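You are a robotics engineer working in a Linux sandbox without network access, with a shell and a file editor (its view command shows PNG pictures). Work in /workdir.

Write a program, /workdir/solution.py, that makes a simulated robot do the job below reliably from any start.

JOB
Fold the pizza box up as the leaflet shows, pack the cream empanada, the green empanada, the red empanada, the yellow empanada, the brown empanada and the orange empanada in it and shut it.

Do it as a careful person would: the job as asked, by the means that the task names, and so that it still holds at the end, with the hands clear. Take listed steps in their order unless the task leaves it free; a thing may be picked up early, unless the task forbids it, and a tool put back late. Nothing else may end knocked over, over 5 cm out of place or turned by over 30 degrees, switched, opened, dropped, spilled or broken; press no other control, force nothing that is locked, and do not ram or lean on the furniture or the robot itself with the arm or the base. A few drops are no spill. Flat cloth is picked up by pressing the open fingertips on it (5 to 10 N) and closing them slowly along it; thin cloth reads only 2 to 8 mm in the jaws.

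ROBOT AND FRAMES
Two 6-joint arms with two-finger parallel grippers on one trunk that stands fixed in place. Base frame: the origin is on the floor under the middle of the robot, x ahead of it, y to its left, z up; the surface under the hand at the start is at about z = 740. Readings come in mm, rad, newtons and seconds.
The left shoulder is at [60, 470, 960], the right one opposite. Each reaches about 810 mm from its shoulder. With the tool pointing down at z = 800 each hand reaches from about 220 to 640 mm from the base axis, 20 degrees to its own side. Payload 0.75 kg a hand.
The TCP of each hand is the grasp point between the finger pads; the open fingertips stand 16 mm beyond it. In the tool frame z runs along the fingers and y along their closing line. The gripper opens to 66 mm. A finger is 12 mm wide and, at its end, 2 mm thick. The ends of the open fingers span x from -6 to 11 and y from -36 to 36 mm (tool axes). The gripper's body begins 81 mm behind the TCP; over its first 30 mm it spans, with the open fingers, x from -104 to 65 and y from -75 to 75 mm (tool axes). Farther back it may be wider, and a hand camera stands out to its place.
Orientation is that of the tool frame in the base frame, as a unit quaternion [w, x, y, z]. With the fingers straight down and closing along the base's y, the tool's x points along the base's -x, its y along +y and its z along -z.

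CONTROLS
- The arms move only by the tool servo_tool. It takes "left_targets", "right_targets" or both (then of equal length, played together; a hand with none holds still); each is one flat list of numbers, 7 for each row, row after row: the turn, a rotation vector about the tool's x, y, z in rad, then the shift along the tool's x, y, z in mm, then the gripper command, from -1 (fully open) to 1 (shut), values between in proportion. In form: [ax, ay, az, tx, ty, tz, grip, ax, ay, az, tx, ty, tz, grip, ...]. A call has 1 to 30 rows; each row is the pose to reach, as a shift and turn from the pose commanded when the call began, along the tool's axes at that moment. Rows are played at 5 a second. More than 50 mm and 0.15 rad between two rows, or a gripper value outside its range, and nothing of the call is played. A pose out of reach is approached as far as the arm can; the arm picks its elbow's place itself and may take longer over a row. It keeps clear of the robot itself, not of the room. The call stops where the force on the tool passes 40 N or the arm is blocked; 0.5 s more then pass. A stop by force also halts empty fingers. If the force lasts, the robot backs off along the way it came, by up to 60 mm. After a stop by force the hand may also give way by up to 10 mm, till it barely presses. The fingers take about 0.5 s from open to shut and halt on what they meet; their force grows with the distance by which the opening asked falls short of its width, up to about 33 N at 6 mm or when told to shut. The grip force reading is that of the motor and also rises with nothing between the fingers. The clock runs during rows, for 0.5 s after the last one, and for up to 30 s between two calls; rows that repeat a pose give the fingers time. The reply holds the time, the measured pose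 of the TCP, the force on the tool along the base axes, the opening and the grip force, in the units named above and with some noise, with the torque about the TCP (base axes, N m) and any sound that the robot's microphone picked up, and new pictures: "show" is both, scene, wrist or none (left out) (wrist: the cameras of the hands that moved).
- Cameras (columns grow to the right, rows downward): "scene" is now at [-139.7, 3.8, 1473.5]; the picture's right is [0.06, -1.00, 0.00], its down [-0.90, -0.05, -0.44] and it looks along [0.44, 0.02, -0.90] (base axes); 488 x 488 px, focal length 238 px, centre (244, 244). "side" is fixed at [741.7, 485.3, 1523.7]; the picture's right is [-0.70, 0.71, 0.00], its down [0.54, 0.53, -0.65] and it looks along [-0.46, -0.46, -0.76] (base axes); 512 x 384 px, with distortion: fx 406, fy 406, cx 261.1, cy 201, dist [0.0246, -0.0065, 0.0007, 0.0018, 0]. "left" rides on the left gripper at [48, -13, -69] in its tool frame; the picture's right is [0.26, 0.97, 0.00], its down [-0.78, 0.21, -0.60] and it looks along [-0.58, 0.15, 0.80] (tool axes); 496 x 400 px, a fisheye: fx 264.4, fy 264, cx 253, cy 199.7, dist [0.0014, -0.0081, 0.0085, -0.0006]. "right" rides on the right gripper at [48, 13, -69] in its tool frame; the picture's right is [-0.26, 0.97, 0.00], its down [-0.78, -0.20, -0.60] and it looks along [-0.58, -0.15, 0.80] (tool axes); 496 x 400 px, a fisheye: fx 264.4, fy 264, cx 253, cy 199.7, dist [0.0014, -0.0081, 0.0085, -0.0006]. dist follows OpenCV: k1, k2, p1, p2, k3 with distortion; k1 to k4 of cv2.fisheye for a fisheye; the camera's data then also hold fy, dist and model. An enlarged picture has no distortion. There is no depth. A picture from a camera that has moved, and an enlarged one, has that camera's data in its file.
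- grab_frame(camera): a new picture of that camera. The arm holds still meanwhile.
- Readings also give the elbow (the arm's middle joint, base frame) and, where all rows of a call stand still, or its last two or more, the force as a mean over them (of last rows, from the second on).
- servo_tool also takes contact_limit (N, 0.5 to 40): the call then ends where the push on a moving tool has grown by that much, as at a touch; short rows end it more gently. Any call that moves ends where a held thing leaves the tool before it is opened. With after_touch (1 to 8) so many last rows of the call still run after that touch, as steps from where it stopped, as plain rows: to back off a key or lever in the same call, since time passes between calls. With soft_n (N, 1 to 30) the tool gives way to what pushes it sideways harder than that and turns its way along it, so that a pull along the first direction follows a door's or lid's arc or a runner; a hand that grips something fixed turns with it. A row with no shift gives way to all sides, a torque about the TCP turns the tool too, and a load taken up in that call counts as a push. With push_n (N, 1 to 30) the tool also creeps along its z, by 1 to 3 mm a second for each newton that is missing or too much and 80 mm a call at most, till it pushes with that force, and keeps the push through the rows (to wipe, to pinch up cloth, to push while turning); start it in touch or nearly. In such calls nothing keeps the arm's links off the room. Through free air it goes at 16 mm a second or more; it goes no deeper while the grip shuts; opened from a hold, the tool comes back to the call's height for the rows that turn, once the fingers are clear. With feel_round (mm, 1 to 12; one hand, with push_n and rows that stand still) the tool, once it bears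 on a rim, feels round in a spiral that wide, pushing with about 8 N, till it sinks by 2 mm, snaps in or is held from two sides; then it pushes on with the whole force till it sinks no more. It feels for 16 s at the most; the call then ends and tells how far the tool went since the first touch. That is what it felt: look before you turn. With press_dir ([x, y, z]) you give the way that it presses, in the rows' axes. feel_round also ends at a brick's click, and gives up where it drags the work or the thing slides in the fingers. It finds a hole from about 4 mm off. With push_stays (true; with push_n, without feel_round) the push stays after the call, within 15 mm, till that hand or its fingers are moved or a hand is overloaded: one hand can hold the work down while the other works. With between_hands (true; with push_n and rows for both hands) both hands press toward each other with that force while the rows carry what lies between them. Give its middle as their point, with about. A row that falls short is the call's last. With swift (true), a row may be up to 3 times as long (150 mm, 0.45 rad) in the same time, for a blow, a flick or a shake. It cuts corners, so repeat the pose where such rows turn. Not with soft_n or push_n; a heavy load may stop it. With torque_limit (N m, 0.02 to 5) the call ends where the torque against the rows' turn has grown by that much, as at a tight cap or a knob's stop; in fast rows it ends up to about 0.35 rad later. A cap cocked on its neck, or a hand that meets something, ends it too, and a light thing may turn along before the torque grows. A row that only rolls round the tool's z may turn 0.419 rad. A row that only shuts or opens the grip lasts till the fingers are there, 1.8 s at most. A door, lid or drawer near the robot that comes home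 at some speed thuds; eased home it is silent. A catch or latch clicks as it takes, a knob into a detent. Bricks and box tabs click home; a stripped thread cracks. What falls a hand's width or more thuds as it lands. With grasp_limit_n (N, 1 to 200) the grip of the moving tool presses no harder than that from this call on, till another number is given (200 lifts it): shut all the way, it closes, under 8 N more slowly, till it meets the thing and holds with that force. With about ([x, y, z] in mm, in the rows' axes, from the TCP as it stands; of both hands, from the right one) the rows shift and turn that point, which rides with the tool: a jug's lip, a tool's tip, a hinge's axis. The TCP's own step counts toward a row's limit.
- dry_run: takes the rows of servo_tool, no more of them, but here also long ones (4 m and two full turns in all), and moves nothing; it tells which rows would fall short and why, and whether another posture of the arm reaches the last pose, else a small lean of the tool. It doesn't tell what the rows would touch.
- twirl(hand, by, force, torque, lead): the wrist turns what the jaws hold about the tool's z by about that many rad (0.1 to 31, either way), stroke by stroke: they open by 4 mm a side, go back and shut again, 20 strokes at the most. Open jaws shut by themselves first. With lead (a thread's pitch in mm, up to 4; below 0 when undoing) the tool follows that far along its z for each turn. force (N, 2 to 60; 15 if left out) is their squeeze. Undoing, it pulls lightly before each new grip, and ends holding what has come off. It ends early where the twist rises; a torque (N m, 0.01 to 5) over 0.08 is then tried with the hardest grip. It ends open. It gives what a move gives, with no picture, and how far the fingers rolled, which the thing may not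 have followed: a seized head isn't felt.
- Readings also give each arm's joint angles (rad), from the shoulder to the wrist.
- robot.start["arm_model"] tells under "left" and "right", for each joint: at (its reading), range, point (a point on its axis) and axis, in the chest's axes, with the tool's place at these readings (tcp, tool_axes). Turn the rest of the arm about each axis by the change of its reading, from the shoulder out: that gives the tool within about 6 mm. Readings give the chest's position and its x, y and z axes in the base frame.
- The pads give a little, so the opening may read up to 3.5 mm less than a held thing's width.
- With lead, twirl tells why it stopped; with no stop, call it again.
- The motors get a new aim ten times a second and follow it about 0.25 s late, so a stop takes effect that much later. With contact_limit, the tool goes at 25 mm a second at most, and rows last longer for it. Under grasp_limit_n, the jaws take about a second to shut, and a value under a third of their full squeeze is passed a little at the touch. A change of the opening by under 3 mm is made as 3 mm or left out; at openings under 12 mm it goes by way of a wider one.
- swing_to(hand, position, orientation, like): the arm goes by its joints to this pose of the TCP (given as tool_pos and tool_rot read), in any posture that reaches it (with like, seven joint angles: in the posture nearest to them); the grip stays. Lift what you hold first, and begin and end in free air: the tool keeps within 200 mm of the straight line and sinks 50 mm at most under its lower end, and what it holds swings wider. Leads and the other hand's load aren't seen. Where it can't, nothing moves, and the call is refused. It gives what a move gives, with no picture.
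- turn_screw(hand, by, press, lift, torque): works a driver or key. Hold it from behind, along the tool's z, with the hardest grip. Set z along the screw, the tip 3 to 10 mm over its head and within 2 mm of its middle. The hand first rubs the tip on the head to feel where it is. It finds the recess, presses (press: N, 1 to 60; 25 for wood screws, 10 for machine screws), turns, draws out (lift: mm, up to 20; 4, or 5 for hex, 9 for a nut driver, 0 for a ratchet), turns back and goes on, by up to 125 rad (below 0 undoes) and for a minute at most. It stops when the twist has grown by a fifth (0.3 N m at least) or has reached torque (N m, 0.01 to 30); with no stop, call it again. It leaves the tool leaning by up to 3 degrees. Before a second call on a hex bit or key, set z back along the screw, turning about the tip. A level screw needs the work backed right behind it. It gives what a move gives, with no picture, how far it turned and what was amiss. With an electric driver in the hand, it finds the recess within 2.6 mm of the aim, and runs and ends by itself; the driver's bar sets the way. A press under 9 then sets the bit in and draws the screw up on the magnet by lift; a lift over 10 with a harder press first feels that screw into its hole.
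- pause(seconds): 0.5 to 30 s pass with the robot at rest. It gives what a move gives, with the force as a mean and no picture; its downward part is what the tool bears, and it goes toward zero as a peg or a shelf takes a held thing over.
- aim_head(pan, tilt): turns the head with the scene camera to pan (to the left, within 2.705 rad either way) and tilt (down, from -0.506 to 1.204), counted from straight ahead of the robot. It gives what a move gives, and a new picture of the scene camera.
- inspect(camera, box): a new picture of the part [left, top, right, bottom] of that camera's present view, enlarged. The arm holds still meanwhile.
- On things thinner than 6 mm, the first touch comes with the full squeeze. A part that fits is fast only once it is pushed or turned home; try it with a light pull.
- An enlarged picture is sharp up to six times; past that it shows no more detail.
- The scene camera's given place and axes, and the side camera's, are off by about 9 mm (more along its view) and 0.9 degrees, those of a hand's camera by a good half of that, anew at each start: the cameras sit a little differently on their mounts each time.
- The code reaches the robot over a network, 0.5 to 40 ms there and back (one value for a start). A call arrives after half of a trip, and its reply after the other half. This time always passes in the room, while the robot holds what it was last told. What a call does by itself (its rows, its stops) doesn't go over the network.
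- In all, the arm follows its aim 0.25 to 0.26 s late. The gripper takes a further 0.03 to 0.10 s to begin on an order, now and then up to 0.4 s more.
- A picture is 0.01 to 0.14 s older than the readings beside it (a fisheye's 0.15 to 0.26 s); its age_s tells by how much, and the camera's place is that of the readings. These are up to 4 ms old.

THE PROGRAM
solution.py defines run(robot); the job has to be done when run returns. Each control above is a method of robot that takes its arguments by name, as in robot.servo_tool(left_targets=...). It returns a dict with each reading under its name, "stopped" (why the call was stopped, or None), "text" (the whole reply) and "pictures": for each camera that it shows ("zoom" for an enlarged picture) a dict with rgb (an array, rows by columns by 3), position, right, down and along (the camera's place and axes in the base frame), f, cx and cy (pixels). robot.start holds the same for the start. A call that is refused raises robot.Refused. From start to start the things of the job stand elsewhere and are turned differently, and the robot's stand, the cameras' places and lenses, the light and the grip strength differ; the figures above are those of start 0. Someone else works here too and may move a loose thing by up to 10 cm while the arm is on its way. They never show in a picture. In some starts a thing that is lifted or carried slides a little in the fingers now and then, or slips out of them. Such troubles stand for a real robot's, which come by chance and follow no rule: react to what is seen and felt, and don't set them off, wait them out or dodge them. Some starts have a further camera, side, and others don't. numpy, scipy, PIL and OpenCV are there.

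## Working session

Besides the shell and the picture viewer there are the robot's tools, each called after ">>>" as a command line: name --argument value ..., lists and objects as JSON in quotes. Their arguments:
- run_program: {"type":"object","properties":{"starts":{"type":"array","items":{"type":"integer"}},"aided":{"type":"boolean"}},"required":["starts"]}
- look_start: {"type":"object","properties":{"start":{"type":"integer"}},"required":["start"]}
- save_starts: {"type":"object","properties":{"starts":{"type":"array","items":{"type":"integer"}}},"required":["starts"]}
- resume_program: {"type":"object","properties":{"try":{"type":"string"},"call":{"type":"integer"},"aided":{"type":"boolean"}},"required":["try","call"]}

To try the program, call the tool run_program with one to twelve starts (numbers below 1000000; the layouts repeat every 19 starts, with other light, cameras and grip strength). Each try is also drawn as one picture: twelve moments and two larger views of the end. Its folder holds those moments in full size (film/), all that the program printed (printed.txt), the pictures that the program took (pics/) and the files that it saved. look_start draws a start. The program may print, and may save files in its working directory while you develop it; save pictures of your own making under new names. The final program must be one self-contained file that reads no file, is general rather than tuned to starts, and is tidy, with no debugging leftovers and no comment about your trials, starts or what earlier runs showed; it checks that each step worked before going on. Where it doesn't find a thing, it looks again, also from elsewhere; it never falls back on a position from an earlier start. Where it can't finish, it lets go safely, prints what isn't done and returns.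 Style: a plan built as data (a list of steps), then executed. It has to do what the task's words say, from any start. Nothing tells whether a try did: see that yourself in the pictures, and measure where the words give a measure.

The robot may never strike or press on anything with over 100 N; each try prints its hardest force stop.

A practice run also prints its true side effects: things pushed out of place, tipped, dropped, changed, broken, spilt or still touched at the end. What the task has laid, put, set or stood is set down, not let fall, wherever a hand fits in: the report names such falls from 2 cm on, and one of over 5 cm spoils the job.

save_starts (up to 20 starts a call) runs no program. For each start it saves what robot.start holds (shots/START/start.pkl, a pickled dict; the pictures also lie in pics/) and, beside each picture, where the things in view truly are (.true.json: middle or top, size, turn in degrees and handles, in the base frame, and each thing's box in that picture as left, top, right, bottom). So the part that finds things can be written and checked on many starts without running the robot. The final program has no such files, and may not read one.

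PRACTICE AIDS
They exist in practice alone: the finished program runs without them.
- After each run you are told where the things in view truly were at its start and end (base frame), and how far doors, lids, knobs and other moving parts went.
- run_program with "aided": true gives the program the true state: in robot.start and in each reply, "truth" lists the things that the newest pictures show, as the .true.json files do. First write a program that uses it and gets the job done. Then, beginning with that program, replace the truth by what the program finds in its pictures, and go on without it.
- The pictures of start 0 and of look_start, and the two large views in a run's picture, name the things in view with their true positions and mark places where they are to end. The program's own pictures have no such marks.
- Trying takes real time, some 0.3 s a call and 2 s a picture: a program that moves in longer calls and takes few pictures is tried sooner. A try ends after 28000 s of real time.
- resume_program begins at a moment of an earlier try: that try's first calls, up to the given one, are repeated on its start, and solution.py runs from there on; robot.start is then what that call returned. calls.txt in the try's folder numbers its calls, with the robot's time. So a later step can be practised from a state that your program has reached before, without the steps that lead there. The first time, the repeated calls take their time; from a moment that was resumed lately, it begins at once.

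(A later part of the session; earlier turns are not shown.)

```bash
cd /workdir; wc src/*.py dev/hooks.py; cat src/e_lock.py
```

```text
  295  1695 13835 src/a_arm.py
  274  2142 15976 src/b_see.py
  243  1664 12967 src/c_box.py
  299  1915 15129 src/d_fold.py
  355  1961 16428 src/e_lock.py
  124   888  6857 src/f_pack.py
   78   510  3997 src/g_plan.py
  126  1170  8477 dev/hooks.py
 1794 11945 93666 total


# ---------------------------------------------------------------- rolling the front wall over

def on_panel(angles, name, v, z=-CARD):
    """Where a point of a panel's middle line gets to: how far out from the front crease and how high."""
    R, t = panel_frames(angles)[name]
    return (R @ vec(0, v, z) + t - FRONT)[1:]


class Helper:
    """The left hand at the front wall. Its places are counted outward and upward from the wall's crease."""

    def __init__(self, box):
        self.box, self.arm = box, box.rig.left
        self.site = box.site_for(self.arm).sub(FRONT)
        for self.lean in range(36, 60, 4):
            if self.arm.ease([self.pose(-14, z, 0) for z in (25, 70)])[0] > .15:
                break
        self.site = box.sight(self.arm, (-40, 160), rx(-self.lean - 8) @ DOWN, high=140).sub(FRONT)

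    def pose(self, out, z, w, push=0, press=0, tipped=0, lean=0):
        Q, hinge, R = rx(tipped), BACK - FRONT, ry(-20) @ rx(-max(lean, self.lean + tipped / 2)) @ DOWN
        return self.site.pose(hinge + Q @ (vec(-45, out, z) - hinge), R, w, 1, Q @ vec(0, -push, -press))

    def poke(self, out, z, press=0):
        """Shut fingers near the box's middle line."""
        return self.site.pose((-10, out, z), rx(-max(self.lean + 4, 45)) @ DOWN, 0, force=(0, 0, -press))

    def tip(self):
        return self.site.local(self.arm.now().tip(1))

    def stand_wall(self, out, push):
        self.arm.go(self.pose(70, 90, OPEN), self.pose(62, 28, OPEN), free=True)
        self.arm.go(self.pose(45, 26, OPEN), self.pose(out, 30, OPEN, push), step=5)

    def hold(self):
        """Pushes the wall nearly upright with the lower finger, then bears on its turned-over part with the upper."""
        upper = on_panel({**self.box.angles, 'front': 80, 'inner': self.box.angles['inner'] + 10}, 'inner', 196)
        across = 10 - upper[0]
        out, w, z = 15, across / cosd(self.lean), max(upper[1] - across * sind(self.lean) / cosd(self.lean), 12)
        self.stand_wall(out, 5)
        for press in (0, 4, 7, 7):
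            out += np.clip(5 + self.tip()[2] / 5 - self.tip()[1], -4, 6)
            self.arm.go(self.pose(out, z, w, 5 - press / 2, press), step=4, jaw_step=5, rows=2)

    def back_wall(self):
        """Lifts the upper finger and leaves the lower one behind the wall."""
        _, out, z = self.tip()
        self.arm.go(self.pose(out, z, OPEN, 2), rows=3)

    def over_ridge(self):
        self.arm.go(self.pose(30, 40, OPEN), self.pose(30, 80, 40), self.pose(-15, 62, 0, lean=46), free=True)
        self.arm.go(self.pose(-15, 46, 0, 1, 6, lean=46), step=5)

    def press_ridge(self, force):
        return self.arm.bear(self.pose(-15, min(self.tip()[2], 52), 0, force / 8, force, lean=46))

    def back_up(self):
        self.arm.go(self.poke(40, 90), self.poke(30, 30), self.poke(3, 30), free=True)

    def leave(self):
        now = self.arm.now()
        self.arm.go(*(Pose(now.p + self.site.axes @ by, now.R, now.w) for by in ((0, 4, 6), (0, 50, 35), (-20, 110, 120))), free=True)


class Anchor:
    """The right hand's fingertips hold the blank down, the hand leaning away from the front wall."""

    def __init__(self, box, at):
        self.arm, self.at = box.rig.right, at
        self.site = box.sight(self.arm, at, DOWN)

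    def pose(self, z, press=0):
        return self.site.pose((*self.at, z), rx(20) @ DOWN, 6, -1, (0, 0, -press))

    def press(self):
        self.arm.go(self.pose(80), self.pose(20), free=True)
        self.arm.bear(self.arm.touch(self.pose(8, 25)))

    def lift(self):
        self.arm.go(self.pose(0), self.pose(12), step=3)
        self.arm.go(self.pose(100), free=True)


class Roll:
    """The right hand rolls the front wall over the ears and squeezes it till its tabs click into the floor."""

    def __init__(self, box):
        self.rig, self.arm = box.rig, box.rig.right
        self.site = box.sight(self.arm, (60, -20), DOWN, high=130).sub(FRONT)

    def pose(self, out, z, w, press=0, pull=0, lean=0, jaw=None):
        return self.site.pose((62, out, z), rx(lean) @ DOWN, w, -1, (0, pull, -press), jaw=jaw)

    def tip(self):
        return self.site.local(self.arm.now().tip(-1))

    def free_ears(self):
        """Lifts the inner wall off the ears, so that they spring back against the front wall."""
        self.arm.go(self.pose(-40, 75, 46), self.pose(-75, 90, OPEN, lean=42), self.pose(-70, 27, OPEN, lean=42), free=True)
        self.arm.go(*(self.pose(*at, OPEN, lean=42) for at in ((-36, 27), (-30, 50), (-22, 72), (-70, 85))), step=6, free=True)

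    def turn_down(self, helper):
        arm = self.arm
        arm.go(self.pose(-70, 100, 46), self.pose(-30, 84, 46), free=True)
        arm.go(self.pose(-32, 52, 46, 8, 3), step=4)
        helper.back_wall()
        for press, pull in ((14, 5), (20, 7), (27, 10), (27, 3), (27, 12), (27, 0), (27, 12), (27, 5)):
            z = min(self.tip()[2], 60)
            if z < 40:
                return True
            arm.go(self.pose(3 - np.sqrt(35 ** 2 - (55 - z) ** 2), z - 2, 44, press, pull), rows=4)
        return self.tip()[2] < 40

    def straddle(self):
        self.arm.go(self.pose(-30, 84, 46), self.pose(-30, 25, 46), step=15, free=True)

    def pinch(self):
        self.arm.go(*(self.pose(3 - max(jaw, 9), 17, max(jaw, 9), jaw=jaw) for jaw in (32, 22, 12, 0)), rows=3)
        self.rig.call('pause', seconds=1.5)

    def seat(self):
        """Rolls the pinch inward, which draws the inner wall down."""
        _, out, z = self.tip()
        self.arm.go(*(self.pose(out, z - lean / 3, 9, lean=lean, jaw=0) for lean in (6, 12, 3)), rows=3)

    def ease(self, w):
        _, out, z = self.site.local(self.arm.now().tip())
        self.arm.go(self.pose(out - w / 2 - 1, z, w), rows=4)

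    def let_go(self):
        self.ease(16)
        self.ease(34)
        self.arm.go(self.pose(self.tip()[1], 70, 34), self.pose(-70, 130, OPEN), free=True)


def roll_over(box):
    rig = box.rig
    if box.angles['front'] < 80:
        rig.clicks, anchor = 0, Anchor(box, (-35, 0))
        anchor.press()
        helper = Helper(box)
        helper.hold()
        anchor.lift()
        box.doubts.update({'front': (40, 100), 'top': (0, 40), 'inner': (40, 120), 'far front ear': (60, 120), 'near front ear': (60, 120)})
        roll = Roll(box)
        box.doubts.update(front=(40, 96), top=(0, 90), inner=(50, 120))
        if not roll.turn_down(helper):
            roll.free_ears()
            if not roll.turn_down(helper):
                raise Stuck('the front wall does not roll over the ears')
    else:
        helper, roll = Helper(box), Roll(box)
        roll.straddle()
    roll.pinch()
    helper.over_ridge()
    for move in (lambda: helper.press_ridge(36), lambda: roll.ease(14), roll.pinch, roll.seat) * 2 + (lambda: helper.press_ridge(36),):
        if rig.clicks < 2:
            move()
    roll.let_go()
    helper.leave()
    box.angles.update({name: 90 for name in PANELS if name in ('top', 'inner') or 'front' in name or 'side' in name})
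    box.doubts = {'front': (40, 92)}
    box.sight(rig.right, (0, 0), DOWN)
    if box.angles['front'] < 80 or not rig.clicks:
        box.doubts.update({'far side': (70, 90), 'near side': (70, 90), 'front': (40, 92), 'top': (30, 90), 'inner': (50, 120)})
        raise Stuck('the front wall has not locked')
    rig.left.park()


# ---------------------------------------------------------------- the back wall and the lid

def tip_tray(box):
    """Starts the back crease: the right hand holds the back wall down, the left swings the tray up and back."""
    anchor = Anchor(box, (0, -140))
    anchor.press()
    helper = Helper(box)
    box.doubts.update(back=(0, 40))
    helper.stand_wall(2, 8)
    tipped = [helper.pose(0, 32, OPEN, 10, tipped=angle) for angle in range(0, 60, 6)]
    while len(tipped) > 6 and helper.arm.ease(tipped)[0] < .08:
        tipped.pop()
    helper.arm.go(*tipped[1:], *tipped[:3:-1], helper.pose(0, 32, OPEN, 3, tipped=20), step=10)
    anchor.lift()
    helper.arm.go(*(helper.pose(0, 32, OPEN, tipped=angle) for angle in (14, 7, 0)), helper.pose(40, 35, OPEN), step=6, free=True)
    helper.leave()
    box.sight(box.rig.right, (0, -200), DOWN)
    if box.angles['back'] < 10:
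        raise Stuck('the back crease has not given')


class Pinch:
    """The right hand takes a wing or the flap of the raised lid by its faces."""

    def __init__(self, box, name):
        self.box, self.arm, self.name, side = box, box.rig.right, name, np.sign(PANELS[name][1][0])
        self.edge, self.depth = (vec(137 * side, -310, -CARD / 2), -24 * side * X) if side else (vec(0, -398, -CARD / 2), 26 * Y)
        self.site, choices = box.site_for(self.arm), []
        for skew, flip in itertools.product((30, 22, 38), (0, 180 * side)):
            self.attitude = rz(skew * side) @ rx(90) @ DOWN @ rz(flip)
            poses = [self.pose(0, 60, 55), *(self.pose(angle, CARD) for angle in range(40, 121, 20))]
            ease, posture = self.arm.ease(poses)
            blocked = not all(pose.clears_platform() for pose in poses)
            choices.append((min(ease, .25) - abs(skew - 30) / 200 + .1 * poses[3].R[2, 0] - .3 * blocked, self.attitude, posture))
        ease, self.attitude, self.posture = max(choices, key=first)
        self.ease = ease  # DEV
        if ease < -.4:
            raise Stuck(f'the {name} is out of reach')

    def sight(self):
        self.box.doubt('back', 6, 6)
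        upright = self.pose(80, OPEN)
        R = turn(np.cross(upright.R[:, 2], -Z), np.degrees(np.arccos(-upright.R[2, 2])) / 2) @ upright.R
        self.site = self.box.sight(self.arm, (self.edge[0], -340), R, self.posture, 200)
        return self.box.angles[self.name]

    def pose(self, angle, w, off=0, back=None):
        """Over a low flap the hand is kept steeper than the card, so that it clears the table."""
        angles = {**self.box.angles, 'back': back or self.box.angles['back']}
        (R, t), (Q, _) = (panel_frames({**angles, self.name: fold})[self.name] for fold in (angle, max(angle, 38)))
        at = R @ self.edge + t + Q @ (self.depth - off * self.attitude[:, 2] + Z * max(38 - angle, 0) / 3)
        return self.site.pose(at, Q @ self.attitude, w, jaw=0 if w == CARD else w)

    def take(self):
        angle = self.box.angles[self.name]
        w = 60 if angle < 30 else 38
        self.arm.go(self.pose(angle, w, 55).moved(Z * 50), self.pose(angle, w, 55), free=True)
        self.arm.go(self.pose(angle, w), step=14, free=True)
        self.arm.go(*[self.pose(max(angle, 38), CARD)] * 2, rows=4)
        if self.arm.now().w < .8:
            raise Stuck(f'the fingers have missed the {self.name}')

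    def let_go(self, angle, back=None):
        self.arm.go(self.pose(angle, 26, 0, back), self.pose(angle, 26, 70, back), rows=3, free=True)

    def bend(self, end):
        self.take()
        self.log = 'w%.1f g%.0f' % (self.arm.now().w, self.arm.grip())  # DEV
        self.arm.go(*(self.pose(angle, CARD) for angle in np.linspace(max(self.box.angles[self.name], 38), end, 9)))
        self.log += ' to %.0f w%.1f g%.0f F%s' % (end, self.arm.now().w, self.arm.grip(), np.round(self.arm.force()))  # DEV
        self.arm.go(*(self.pose(angle, CARD) for angle in np.linspace(end, end / 2, 5)), turn_step=8)
        self.let_go(end / 2)

    def swing_lid(self):
        """Swings the lid up about the back crease and lays it down again."""
        angle = max(self.box.angles[self.name], 38)
        self.take()
        for backs, step in ((np.linspace(self.box.angles['back'], 80, 9), 14), (np.linspace(70, 26, 5), 20)):
            self.arm.go(*(self.pose(min(angle, 120 - back), CARD, 0, back) for back in backs), step=step)
        self.let_go(angle, 26)


def bend(box, name, wanted, end):
    pinch = Pinch(box, name)
    angle = pinch.sight()
    for more in (0, 10, 20):
        if angle > wanted:
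            return
        box.doubts[name] = (0, 90)
        pinch.bend(end + more)
        angle = pinch.sight()
        log(name, pinch.log, '=> %.0f' % angle, brief())  # DEV
    if angle <= wanted:
        raise Stuck(f'the {name} does not stay bent')


class Lid:
    """The right hand at the lid."""

    # back wall, lid, how far along the lid the fingertip bears, the hand's lean
    RISE = ((30, 0, 175, 62), (55, 0, 165, 62))

    def __init__(self, box, at, lean):
        self.box, self.arm = box, box.rig.right
        self.site = box.sight(self.arm, at, rx(lean) @ DOWN, high=max(170, box.rig.overhead - TABLE - 40))

    def pose(self, back, lid, along, lean, w=0, off=0):
        out, z = on_panel({'back': back, 'lid': lid}, 'lid', -155 - along, -CARD - off)
        return self.site.pose(FRONT + (0, out, max(z, 6)), rx(lean) @ DOWN, w, 1)

    def get_under(self):
        beside = self.pose(16, 0, 290, 55, off=30)
        self.arm.go(Pose((*beside.p[:2], self.arm.goal.p[2]), beside.R, 0), beside, self.pose(16, 0, 178, 60, off=34),
                    turn_step=7, free=True)

    def stand(self):
        """Pushes the back wall upright and the lid on over it, and lets them come back as far as they will."""
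        self.arm.go(*(self.pose(*to) for to in (*self.RISE, (90, 0, 150, 58), (90, 20, 150, 55), (90, 38, 150, 50))), step=14)
        self.arm.go(*(self.pose(*to) for to in ((80, 20, 150, 58), (55, 10, 165, 62), (28, 0, 175, 62))), step=14)
        beside = self.pose(28, 0, 290, 55)
        self.arm.go(beside, beside.moved(Z * 130), free=True)


def raise_back(box):
    helper, lid = Helper(box), Lid(box, (0, -330), 25)
    helper.back_up()
    box.doubts.update(back=(0, 70), lid=(-4, 50))
    if box.angles['back'] < 24:
        Pinch(box, 'flap').swing_lid()
    lid.get_under()
    lid.stand()
    helper.leave()
    box.search()
    box.doubts = {}
    if box.angles['back'] + box.angles['lid'] < 26:
        raise Stuck('the back wall does not stay up')


def shut(box):
    """The right hand brings the lid down and holds it by its rear edge; the left one tucks the flap in and presses it home."""
    left, right = box.rig.arms
    helper, lid = Helper(box), Lid(box, (0, -60), 20)

    def gap():
        box.doubts = {'back': (76, 92), 'lid': (40, 100), 'flap': (36, 100)}
        sketch = box.track(vec(0, 0, 40), 200)
        if not sketch:
            raise Stuck('the box is not where it was')
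        box.measure(sketch, keep_doubts=True)
        return 180 - box.angles['back'] - box.angles['lid']

    def at_flap(opening, flap, along=27):
        return on_panel({'back': back, 'lid': 180 - back - opening, 'flap': flap}, 'flap', -358 - along)
    helper.back_up()
    try:
        lid.get_under()
        right.go(*(lid.pose(*to) for to in (*lid.RISE, (70, 20, 150, 58), (85, 30, 125, 50, 15), (90, 45, 85, 35, 45))), step=14)
        right.go(*(lid.pose(*to) for to in ((90, 45, 50, 28, OPEN), (90, 60, 44, 30, OPEN), (90, 63, 48, 34, 58))), step=5)
        hold, opening = right.goal, gap()
        for _ in range(4):
            if not 17 < opening < 21.5:
                hold = hold.moved(-Z * np.clip(.75 * (opening - 19), -6, 8))
                right.go(hold, rows=3)
                opening = gap()
        back, flap, helper.site = box.angles['back'], box.angles['flap'], box.site_for(left).sub(FRONT)
        ahead = at_flap(opening, flap) + (25, 5)
        left.go(helper.poke(60, 35), helper.poke(60, ahead[1]), helper.poke(*ahead), free=True)
        left.go(*(helper.poke(*at_flap(*to)) for to in ((opening, flap), (opening, 80), (opening - 1, 112))), step=4)
        for lower, along in ((15, 27), (11, 24), (7, 14)):
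            right.go(hold.moved(-Z * .8 * (opening - lower)), rows=2)
            left.go(helper.poke(*at_flap(lower, 112, along)), step=4)
        left.go(helper.poke(*helper.tip()[1:] + (25, 6)), step=3)
        right.go(hold.moved(-Z * (opening + 1)), step=2)
        left.go(helper.poke(20, 110), helper.poke(-30, 100), free=True)
        left.go(helper.poke(-30, 51), helper.poke(-30, 51, 10), step=5)
        left.go(helper.poke(-30, 60), step=3)
        right.go(*(hold.moved(lid.site.axes @ by) for by in ((0, -8, -10), (0, -20, 30))), step=3)
        right.go(hold.moved(lid.site.axes @ (0, -120, 130)), free=True)
        helper.leave()
        opening = gap()
    finally:
        box.doubts = {'back': (20, 92), 'lid': (0, 100), 'flap': (36, 100)}
    if opening > 3:
        raise Stuck('the lid does not stay shut')
```

```bash
cd /workdir; cat src/a_arm.py; cat dev/hooks.py
```

```text
import collections
import functools
import itertools
import re

import cv2
import numpy as np
from scipy.ndimage import distance_transform_edt, map_coordinates
from scipy.spatial.transform import Rotation

# ---------------------------------------------------------------- geometry (mm, degrees)

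X, Y, Z = np.eye(3)
DOWN = np.diag([-1., 1., -1.])
TIP = np.array([5.4, 0, 16])
OPEN = 66
TABLE = 740
CARD = 3


class Stuck(Exception):
    """A step that could not be done."""


def vec(*v): return np.array(v, float)
def norm(v, axis=-1): return np.linalg.norm(v, axis=axis)
def unit(v): return np.asarray(v, float) / norm(v)
def sind(d): return np.sin(np.radians(d))
def cosd(d): return np.cos(np.radians(d))
def bearing(v): return np.degrees(np.arctan2(v[1], v[0]))
def wrap(d): return (d + 180) % 360 - 180
def expr(v): return Rotation.from_rotvec(np.asarray(v, float)).as_matrix()
def logr(R): return Rotation.from_matrix(R).as_rotvec()
def turn(axis, d): return expr(unit(axis) * np.radians(d))
def rx(d): return turn(X, d)
def ry(d): return turn(Y, d)
def rz(d): return turn(Z, d)
def floats(v): return [float(x) for x in v]
def first(items): return items[0]
def last(items): return items[-1]


class Pose:
    """Place and turn of the TCP, the opening, the opening to ask for, and the wrench the hand is to exert."""

    def __init__(self, p, R, w, load=np.zeros(6), jaw=None):
        self.p, self.R, self.w, self.load = np.array(p, float), R, w, load
        self.jaw = w if jaw is None else jaw

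    def tip(self, finger=0):
        return self.p + self.R @ (TIP + Y * finger * self.w / 2)

    def clears_platform(self):
        x, _, z = (self.p + BODY @ self.R.T).T
        return ((x > PLATFORM_X) | (z > PLATFORM_Z)).all()

    def moved(self, shift):
        return Pose(self.p + shift, self.R, self.w, self.load, self.jaw)

    def blend(self, other, t):
        def mix(a, b): return a + (b - a) * t
        return Pose(mix(self.p, other.p), self.R @ expr(logr(self.R.T @ other.R) * t), mix(self.w, other.w),
                    mix(self.load, other.load), mix(self.jaw, other.jaw))


class Site:
    """A level frame in which a hand's poses are given; tilt makes up for the error in that hand's reading."""

    def __init__(self, origin=np.zeros(3), axes=np.eye(3), tilt=np.eye(3)):
        self.origin, self.axes, self.tilt = origin, axes, tilt

    def sub(self, at, way=0):
        return Site(self.world(at), self.axes @ rz(way), self.tilt)

    def world(self, at):
        return self.origin + self.axes @ np.asarray(at, float)

    def local(self, point):
        return (point - self.origin) @ self.axes

    def pose(self, at, R, w, finger=0, force=(0, 0, 0), moment=(0, 0, 0), jaw=None):
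        """The pose that has one fingertip (or, for finger 0, the middle between the tips) at a place."""
        R = self.tilt @ self.axes @ R
        lever, force = R @ (TIP + Y * finger * w / 2), self.axes @ force
        load = np.r_[force, np.cross(lever / 1000, force) + self.axes @ moment]
        return Pose(self.world(at) - lever, R, w, load, jaw)


ROOM = Site()

# ---------------------------------------------------------------- arms

JOINTS = [0, 1, 3, 4, 5, 6]
SPRING = vec(68, 330, 190, 70, 80, 25)              # N m per rad
STICK = vec(3.7, 11.3, 9.5, 5, 3, 8) / 1000         # rad that a joint lags by its friction
SAG = vec(0, 36, 20, 50, 45, 0) / 1000              # rad per metre of lever under the hand's weight

BODY = np.array([(x, y, z) for z in (-81, -111) for x, y in ((-104, 0), (65, 0), (0, 75), (0, -75))])
PLATFORM_X, PLATFORM_Z = 185, 865
PARK = {'left': vec(330, 400, 1030), 'right': vec(300, -620, 1050)}


class Arm:
    """One arm. Its orders lead the wanted poses by what the soft joints will give."""

    def __init__(self, rig, name):
        self.rig, self.name = rig, name
        model, chest = rig.arm_model[name], np.array(rig.last['chest position'])
        self.axes = [unit(model['axis'][j]) for j in JOINTS]
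        self.points = [chest + model['point'][j] for j in JOINTS]
        self.rest, self.limits = np.array(model['at'])[JOINTS], np.array(model['range'])[JOINTS]
        self.tcp, self.frame = chest + model['tcp'], Rotation.from_matrix(np.array(model['tool_axes']).T).as_matrix()
        self.length, self.hand = norm(np.diff(np.array(self.points)[[1, 2, 4]], axis=0)).sum(), norm(self.tcp - self.points[4])
        self.lag, self.lead, self.stick = np.zeros(6), np.zeros(6), 1
        self.mount, self.mount_merit = np.zeros(3), -1
        self.error, self.errors = np.zeros(6), []
        self.goal = self.now()
        self.sync()

    def read(self, key): return self.rig.last[f'{self.name}_{key}']
    def joints(self): return np.array(self.read('joint angles'))[JOINTS]
    def force(self): return np.array(self.read('wrist_force'))
    def grip(self): return self.read('finger_force')

    def now(self):
        w, x, y, z = self.read('tool_rot')
        return Pose(self.read('tool_pos'), Rotation.from_quat([x, y, z, w]).as_matrix(), self.read('width'))

    def view(self):
        self.rig.call('pause', seconds=.6)
        picture = self.rig.call('grab_frame', camera=self.name)['pictures'][self.name]
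        if self.mount_merit < .42 and self.now().w > OPEN - 3:
            self.mount, self.mount_merit = max((self.mount, self.mount_merit), mount_error(View(picture), self.now()), key=last)
        return View(picture, self.now().R @ self.mount)

    def note_error(self, error):
        self.error = error
        self.errors.append((self.goal, error))

    def likely_error(self):
        """The shift and turn by which this hand's reading was off in poses like the present one."""
        weights = [.02 + np.exp(-2 * norm(logr(pose.R.T @ self.goal.R)) ** 2 - (norm(pose.p - self.goal.p) / 200) ** 2)
                   for pose, _ in self.errors]
        return np.average([error for _, error in self.errors], 0, weights) if weights else self.error

    def sync(self):
        now = self.now()
        self.order = Pose(now.p + self.lead[:3] * 1000, expr(self.lead[3:]) @ now.R, now.w, jaw=self.goal.jaw)

    def forward(self, q):
        R, t, joints = np.eye(3), np.zeros(3), []
        for axis, point, angle in zip(self.axes, self.points, q - self.rest):
            a, p = R @ axis, R @ point + t
            Q = expr(a * angle)
            R, t = Q @ R, Q @ (t - p) + p
            joints.append((a, p))
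        tcp, (axes, points) = R @ self.tcp + t, np.moveaxis(joints, 1, 0)
        return tcp, R @ self.frame, np.c_[np.cross(axes, tcp - points) / 1000, axes].T

    def solve(self, pose, q):
        for _ in range(25):
            p, R, J = self.forward(q)
            error = np.r_[(pose.p - p) / 1000, logr(pose.R @ R.T)]
            if np.abs(error).max() < 5e-5:
                break
            step = J.T @ np.linalg.solve(J @ J.T + 1e-6 * np.eye(6), error)
            q = q + step * min(1, .4 / np.abs(step).max())
        return q, J, np.abs(error).max() < 1e-3

    def ease(self, poses):
        """How far (rad) the joints stay from their ends along these poses, and the posture for the first."""
        if max(norm(pose.p - self.hand * pose.R[:, 2] - self.points[1]) for pose in poses) > self.length:
            return -9, None
        q = vec(np.radians(bearing(poses[0].p - self.points[0])), .3, 1.4, 0, 1.4, 0)
        q[5] = np.radians(bearing(self.forward(q)[1].T @ poses[0].R[:, 0]))
        path = []
        for pose in poses:
            q, _, reached = self.solve(pose, q)
            if not reached:
                return -9, None
            path.append(q)
        path = np.array(path)
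        path[:, 5] -= 2 * np.pi * np.round((path[:, 5].max() + path[:, 5].min()) / 4 / np.pi)
        return min((path - self.limits[:, 0]).min(), (self.limits[:, 1] - path).min(), np.abs(path[:, 4]).min()), path[0]

    def travel(self, pose, posture=None):
        """Goes to a pose in free air, over all that stands on the table and with the wrist wound as in this posture."""
        posture, here = self.ease([pose])[1] if posture is None else posture, self.goal
        if posture is None:
            raise Stuck(f'the {self.name} hand does not reach that far')
        if np.abs(posture - self.joints())[[3, 5]].max() > 1.2 or norm(pose.p - here.p) > 130:
            start, end = (Pose((*at.p[:2], max(at.p[2], self.rig.overhead)), at.R, OPEN) for at in (here, pose))
            if start.p[2] > here.p[2] + 10:
                self.go(start, step=45, free=True)
            x, y, z, w = Rotation.from_matrix(end.R).as_quat()
            self.rig.call('swing_to', hand=self.name, position=floats(end.p), orientation=floats((w, x, y, z)),
                          like=floats(np.insert(posture, 2, 0)))
            self.order = self.goal = Pose(end.p, end.R, self.goal.w, jaw=self.goal.jaw)
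            self.lag, self.stick = np.zeros(6), 1
        self.go(pose, step=40, free=True, grasp_limit_n=200)

    def park(self):
        if norm(self.goal.p - PARK[self.name]) > 30:
            self.travel(Pose(PARK[self.name], DOWN, OPEN))

    def withdraw(self):
        """Lets go and backs out along the fingers from wherever the hand is."""
        now, self.stick = self.now(), 1
        if now.p[2] < self.rig.overhead - 10:
            w = min(now.w + 14, OPEN)
            self.go(Pose(now.p, now.R, w), Pose(now.p - 80 * now.R[:, 2], now.R, w), step=12, rows=3, free=True)

    def follow(self, poses):
        """The Jacobian and the joints' lag at each of these poses."""
        (q, J, _), lag = self.solve(self.goal, self.joints()), self.lag
        states = [(J, lag)]
        for pose in poses:
            after, J, _ = self.solve(pose, q)
            lag, q = np.clip(lag + (after - q) / .002, -1, 1), after
            states.append((J, lag))
        return states

    def rub(self, *poses):
        """The force that the joints' friction adds to the reading: now, or after these poses."""
        J, lag = self.follow(poses)[-1]
        return -np.linalg.solve(J.T, SPRING * STICK * self.stick * lag)[:3]

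    def go(self, *way, step=30., turn_step=5., rows=1, jaw_step=25., free=False, carrying=False, **options):
        """Moves through the poses; free says that the hand ends in free air. Returns why it stopped, if it did."""
        poses = []
        for a, b in zip((self.goal, *way), way):
            n = int(np.ceil(max(rows, norm(b.p - a.p) / step, np.degrees(norm(logr(a.R.T @ b.R))) / turn_step,
                                abs(b.jaw - a.jaw) / jaw_step, norm(b.load - a.load) / 10)))
            poses += [a.blend(b, (i + 1) / n) for i in range(n)]
        orders, before = [], self.order
        for pose, (J, self.lag) in zip(poses, self.follow(poses)[1:]):
            self.lead = J @ (STICK * self.stick * self.lag + SAG * J[2] + J.T @ pose.load / SPRING)
            order = Pose(pose.p + self.lead[:3] * 1000, expr(self.lead[3:]) @ pose.R, pose.w, jaw=pose.jaw)
            n = 1 + int(max(norm(order.p - before.p) / 48, norm(logr(before.R.T @ order.R)) / .145))
            orders += [(before.blend(order, (i + 1) / n), pose) for i in range(n)]
            before = order
        while orders:
            part, base = orders[:30], self.order
            flat = [v for o, _ in part for v in (*logr(base.R.T @ o.R), *(o.p - base.p) @ base.R, np.clip(1 - o.jaw / 33, -1, 1))]
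            reply = self.rig.call('servo_tool', **{self.name + '_targets': floats(flat)}, **options)
            row = re.search(r'stopped in row (\d+)', reply['text'])
            played = int(row[1]) if row else len(part)
            (self.order, self.goal), orders = part[played - 1], orders[played:]
            if 'commanded pose is now the measured' in reply['text'] or 'out of reach' in reply['text']:
                now = self.now()
                self.lead, self.goal = np.zeros(6), Pose(now.p, now.R, now.w, jaw=self.goal.jaw)
                self.sync()
                return reply['stopped'] or 'out of reach'
            if reply['stopped'] and (carrying or 'held thing' not in reply['text']):
                return reply['stopped']
        if free:
            self.sync()
        return None

    def touch(self, pose, depth=30):
        """Lowers the hand from this pose till it no longer follows; returns the pose at the height where it rests."""
        light = Pose(pose.p, pose.R, pose.w, jaw=pose.jaw)
        self.go(light)
        for down in range(5, depth + 6, 5):
            before = self.now().p[2]
            if self.go(light.moved(-Z * down), rows=2) or (before - self.now().p[2] < 2 and self.force()[2] > 5):
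                return pose.moved(Z * (self.now().p[2] - pose.p[2]))
        raise Stuck('the fingers met nothing')

    def bear(self, pose, rounds=5):
        """Goes to a loaded pose and corrects the load till the reading shows its downward force."""
        wanted, scale = -pose.load[2], .85
        for _ in range(rounds):
            if self.go(Pose(pose.p, pose.R, pose.w, pose.load * scale, pose.jaw), rows=2, carrying=True):
                return False
            missing = min(wanted - self.force()[2], 37 - norm(self.force()))
            if missing < 2.5:
                return True
            scale += min(missing, 12) / wanted
        return False


class Rig:
    def __init__(self, robot):
        self.robot, self.last, self.arm_model = robot, robot.start, robot.start['arm_model']
        self.arms = self.left, self.right = Arm(self, 'left'), Arm(self, 'right')
        self.clicks, self.overhead = 0, TABLE + 150

    def call(self, tool, **arguments):
        reply = getattr(self.robot, tool)(**arguments)
        if 'right_tool_pos' in reply:
            self.last = reply
        self.clicks += sum(line.count('click') for line in reply['text'].splitlines() if line.startswith('heard'))
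        return reply


# ---- development hooks
import pickle, os, time, sys, traceback
np.set_printoptions(precision=1, suppress=True, linewidth=220)
TRUE = {'far side': 'left side', 'near side': 'right side', 'far wing': 'left lid wing', 'near wing': 'right lid wing', 'flap': 'lid flap', 'front': 'front wall', 'top': 'wall top', 'inner': 'inner wall', 'back': 'back wall', 'lid': 'lid',
        'far front ear': 'left front ear', 'near front ear': 'right front ear', 'far back ear': 'left back ear', 'near back ear': 'right back ear'}
LOG, T0, TRACE, FALLBACK, LIMIT, RIG, BOX, TROUBLES = open('log.txt', 'w'), time.time(), (), False, 5000, None, None, []
_print = print
def log(*a):
    if a[0] == 'TROUBLE': TROUBLES.append('%s:%s' % (STEP, str(a[1])[:40]))
    _print(RIG and RIG.n, *a, file=LOG, flush=True)
def print(*a): log(*a); _print(str(a[0])[:90])
class Enough(BaseException): pass
def short(k): return ''.join(w[0] for w in k.split()) if ' ' in k else k
_init, _call = Rig.__init__, Rig.call
def _note(s, r):
    s.n += 1
    if s.n:
        for l in r['text'].split('\n'):
            if not l.startswith(('time:', 'left_', 'right_', 'chest', 'head pan', 'right joints allow', 'left joints allow', 'stops so far', 'a new picture')) and 'right_tool_pos' in r and l.strip(): log('   !', l[:150])
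    for t in r.get('truth') or []: s.truth[t['name']] = dict(t, n=s.n)
    if r.get('truth'): s.things = r['truth']
    for k, p in (r.get('pictures') or {}).items(): p['file'] = '%03d_%s' % (s.n, k); s.n and _print(p['file'], file=open('pics.txt', 'a'))
    return r
def _rig_init(s, robot):
    global RIG
    if 'arm_model' not in robot.start: robot.start['arm_model'] = pickle.load(open('/workdir/shots/0/start.pkl', 'rb'))['arm_model']
    RIG = s; s.n = -1; s.truth = {}; s.things = []; _note(s, robot.start); _init(s, robot)
Rig.__init__ = _rig_init
def _timed_call(s, tool, **k):
    if time.time() - T0 > LIMIT: raise Enough('time')
    try: return _note(s, _call(s, tool, **k))
    except s.robot.Refused as e: s.n += 1; log('   ! refused', tool, str(e)[:200]); raise
Rig.call = _timed_call
def truesite():
    b = RIG.truth['pizza box']; return Site(vec(*b['centre'][:2], 743), rz(b['yaw'] - 180))
def trueangle(name, age=3):
    t = RIG.truth.get('pizza box ' + TRUE[name])
    if t and t['n'] >= RIG.n - age: return t['now']
    t = RIG.truth.get('pizza box lid')
    if name == 'back' and t and t['n'] >= RIG.n - age:
        c = truesite().local(vec(*t['centre'])) - FRONT
        return min(np.arange(-4, 100, 1.), key=lambda b: norm(on_panel({'back': b, 'lid': t['now']}, 'lid', -256.5, -1.5) - c[1:]))
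def brief(keys=TRUE, age=3):
    b = RIG.truth.get('pizza box')
    if b is None: return ''
    out = '[%d %d %d t%d%s]' % (*b['centre'][:2], b['yaw'] % 360 - 180, b['tilt'], '' if b['n'] >= RIG.n - age else "'")
    for k in keys:
        a, t = trueangle(k, age), RIG.truth.get('pizza box ' + TRUE[k])
        if a is not None and abs(a) > 2: out += ' %s=%.0f' % (short(k), a)
        elif a is None and t and abs(t['now']) > 2: out += " %s=%.0f'" % (short(k), t['now'])
    return out
def nearest(p):
    es = [t for t in RIG.things if t['name'] == 'empanada']
    if not es: return ''
    t = min(es, key=lambda t: norm(vec(*t['centre']) - p)); return 'true-%s yaw %.0f tilt %.0f' % (vec(*t['centre']) - p, t['yaw'] % 360, t['tilt'])
def _rec(k): return (k.view.camera['file'], k.view.p, k.view.R, k.c, k.B, k.angles)
_fit, _measure, _track, _look, _go, _arrange = Box.fit, Box.measure, Box.track, Box.look, Arm.go, arrange
RECS = open('recs.pkl', 'wb')
def fit(s, view, c, B, pivot, spread, count=1200):
    k = s.lastfit = _fit(s, view, c, B, pivot, spread, count)
    pickle.dump(('fit', RIG.n, _rec(k), (c, B, pivot, spread, count), dict(s.angles), dict(s.doubts), RIG.truth.get('pizza box'), {n: trueangle(n) for n in TRUE if n != 'back'}), RECS); return k
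def measure(s, *ks, **o):
    d = dict(s.doubts); _measure(s, *ks, **o); T = {n: trueangle(n) for n in d}
    if d:
        pickle.dump(('measure', RIG.n, [_rec(k) for k in ks], d, T, dict(s.angles)), RECS); RECS.flush()
        log('   measure', *['%s %.0f/%s' % (short(n), s.angles[n], '?' if T[n] is None else '%.0f%s' % (T[n], ' BAD' * int(abs(T[n] - s.angles[n]) > 7 and n not in ('top', 'inner')))) for n in d])
    for n in d:
        if FALLBACK and T[n] is not None and abs(T[n] - s.angles[n]) > 7 and n not in ('top', 'inner'): s.angles[n] = T[n]
def track(s, *a, **k):
    r = _track(s, *a, **k); e = ''
    if RIG.truth.get('pizza box', {}).get('n') == RIG.n: e = '%s %.1f' % ((s.site.origin - truesite().origin)[:2], bearing((truesite().axes.T @ s.site.axes)[:, 0]))
    log('   track %.2f' % s.lastfit.match(), 'WEAK' * (not r), np.round(s.site.origin[:2]), '%.0f' % bearing(s.site.axes[:, 0]), 'err', e); return r
def look(s, arm, *a, **k):
    r = _look(s, arm, *a, **k); log('   look', arm.name, '%.2f' % s.lastfit.match(), 'WEAK' * (not r), arm.error[:3], np.degrees(arm.error[3:])); return r
def go(s, *a, **k):
    r = _go(s, *a, **k); f = sys._getframe(1); name = f.f_code.co_name
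    if any(t in STEP for t in TRACE) and ARRANGED and name not in ('travel', 'touch'):
        RIG.call('inspect', camera='scene', box=TRACEBOX); site = BOX.site_for(s).sub(FRONT)
        keys = ('front', 'top', 'inner', 'far front ear', 'near front ear', 'far side', 'near side') if 'roll' in STEP else ('top', 'back', 'lid', 'flap', 'far wing', 'near wing')
        log('      >', name, s.name[0], np.round(site.local(s.now().tip(1 if s.name == 'left' or 'roll' not in STEP else -1))), 'w%.0f g%.0f F%s' % (s.now().w, s.grip(), np.round(s.force())), brief(keys, 0), 'STOP' * bool(r))
    return r
def arrange(box, needs):
    global ARRANGED
    ARRANGED = False; _arrange(box, needs); ARRANGED = True; _box(box)
    here = vec(*box.site.origin[:2], bearing(box.site.axes[:, 0]))[None]; log('arranged', here[0], 'strain %.1f crowd %.1f' % (strain(box, here, needs[0])[0], crowding(box, here)[0]))
def _box(box):
    global TRACEBOX
    u = View(box.head.picture, box.head.shift, box.head.Q).pixels(box.site.world((0, 70, 30) if 'roll' in STEP else (0, -60, 60))); h = 42 if 'roll' in STEP else 70; TRACEBOX = [int(v) for v in (*u - h, *u + h)]
Box.fit, Box.measure, Box.track, Box.look, Arm.go = fit, measure, track, look, go
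def _plain(v):
    if isinstance(v, (Pose, Site, Table)): return ('#', type(v).__name__, {k: _plain(x) for k, x in vars(v).items()})
    if isinstance(v, (list, tuple)): return type(v)(_plain(x) for x in v)
    if isinstance(v, dict): return {k: _plain(x) for k, x in v.items()}
    return v
def _back(v):
    if isinstance(v, tuple) and len(v) == 3 and isinstance(v[0], str) and v[0] == '#':
        o = object.__new__(globals()[v[1]]); vars(o).update(_back(v[2])); return o
    if isinstance(v, (list, tuple)): return type(v)(_back(x) for x in v)
    if isinstance(v, dict): return {k: _back(x) for k, x in v.items()}
    return v
STEP, ARRANGED, RESUME, TRACEBOX = '', True, None, None
def begin(box, step, attempt):
    global STEP, BOX, ARRANGED
    STEP, BOX, ARRANGED = step.name, box, True; _box(box)
    pickle.dump([_plain({k: v for k, v in vars(o).items() if k not in ('rig', 'head', 'lastfit', 'robot', 'arms', 'left', 'right', 'last')}) for o in (RIG, RIG.left, RIG.right, box, box.head)], open(f'state_{RIG.n}.pkl', 'wb'))
    log('STEP', step.name, attempt or '', 'sim %.0f real %.0f' % (RIG.last['time'], time.time() - T0), brief(age=9999))
_box_init = Box.__init__
def _box_start(s, rig):
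    if not RESUME: return _box_init(s, rig)
    s.rig, s.head = rig, object.__new__(Head); s.head.rig = rig
    for o, p in zip((rig, rig.left, rig.right, s, s.head), pickle.load(open('/workdir/runs/%s/state_%d.pkl' % RESUME, 'rb'))): vars(o).update(_back(p))
Box.__init__ = _box_start
def finish(box):
    box.head.zoom(box.site.world((0, -30, 30)), 200); log('END sim %.0f real %.0f' % (RIG.last['time'], time.time() - T0), brief())
def only(*keys): PLAN[:] = [s for k in keys for s in PLAN if k in s.name]
def between(a, b=None):
    names = [s.name for s in PLAN]; i = lambda k: next(j for j, n in enumerate(names) if k in n); PLAN[:] = PLAN[i(a):b and i(b) + 1]
def setup(robot): pass
_run = run
def run(robot):
    setup(robot)
    try: _run(robot)
    except Enough as e: log('ENOUGH', e); _print('enough at', STEP)
    except Exception: log(traceback.format_exc()); _print('CRASH', traceback.format_exc()[-70:].strip())
    _print(len(TROUBLES), 'troubles')
```

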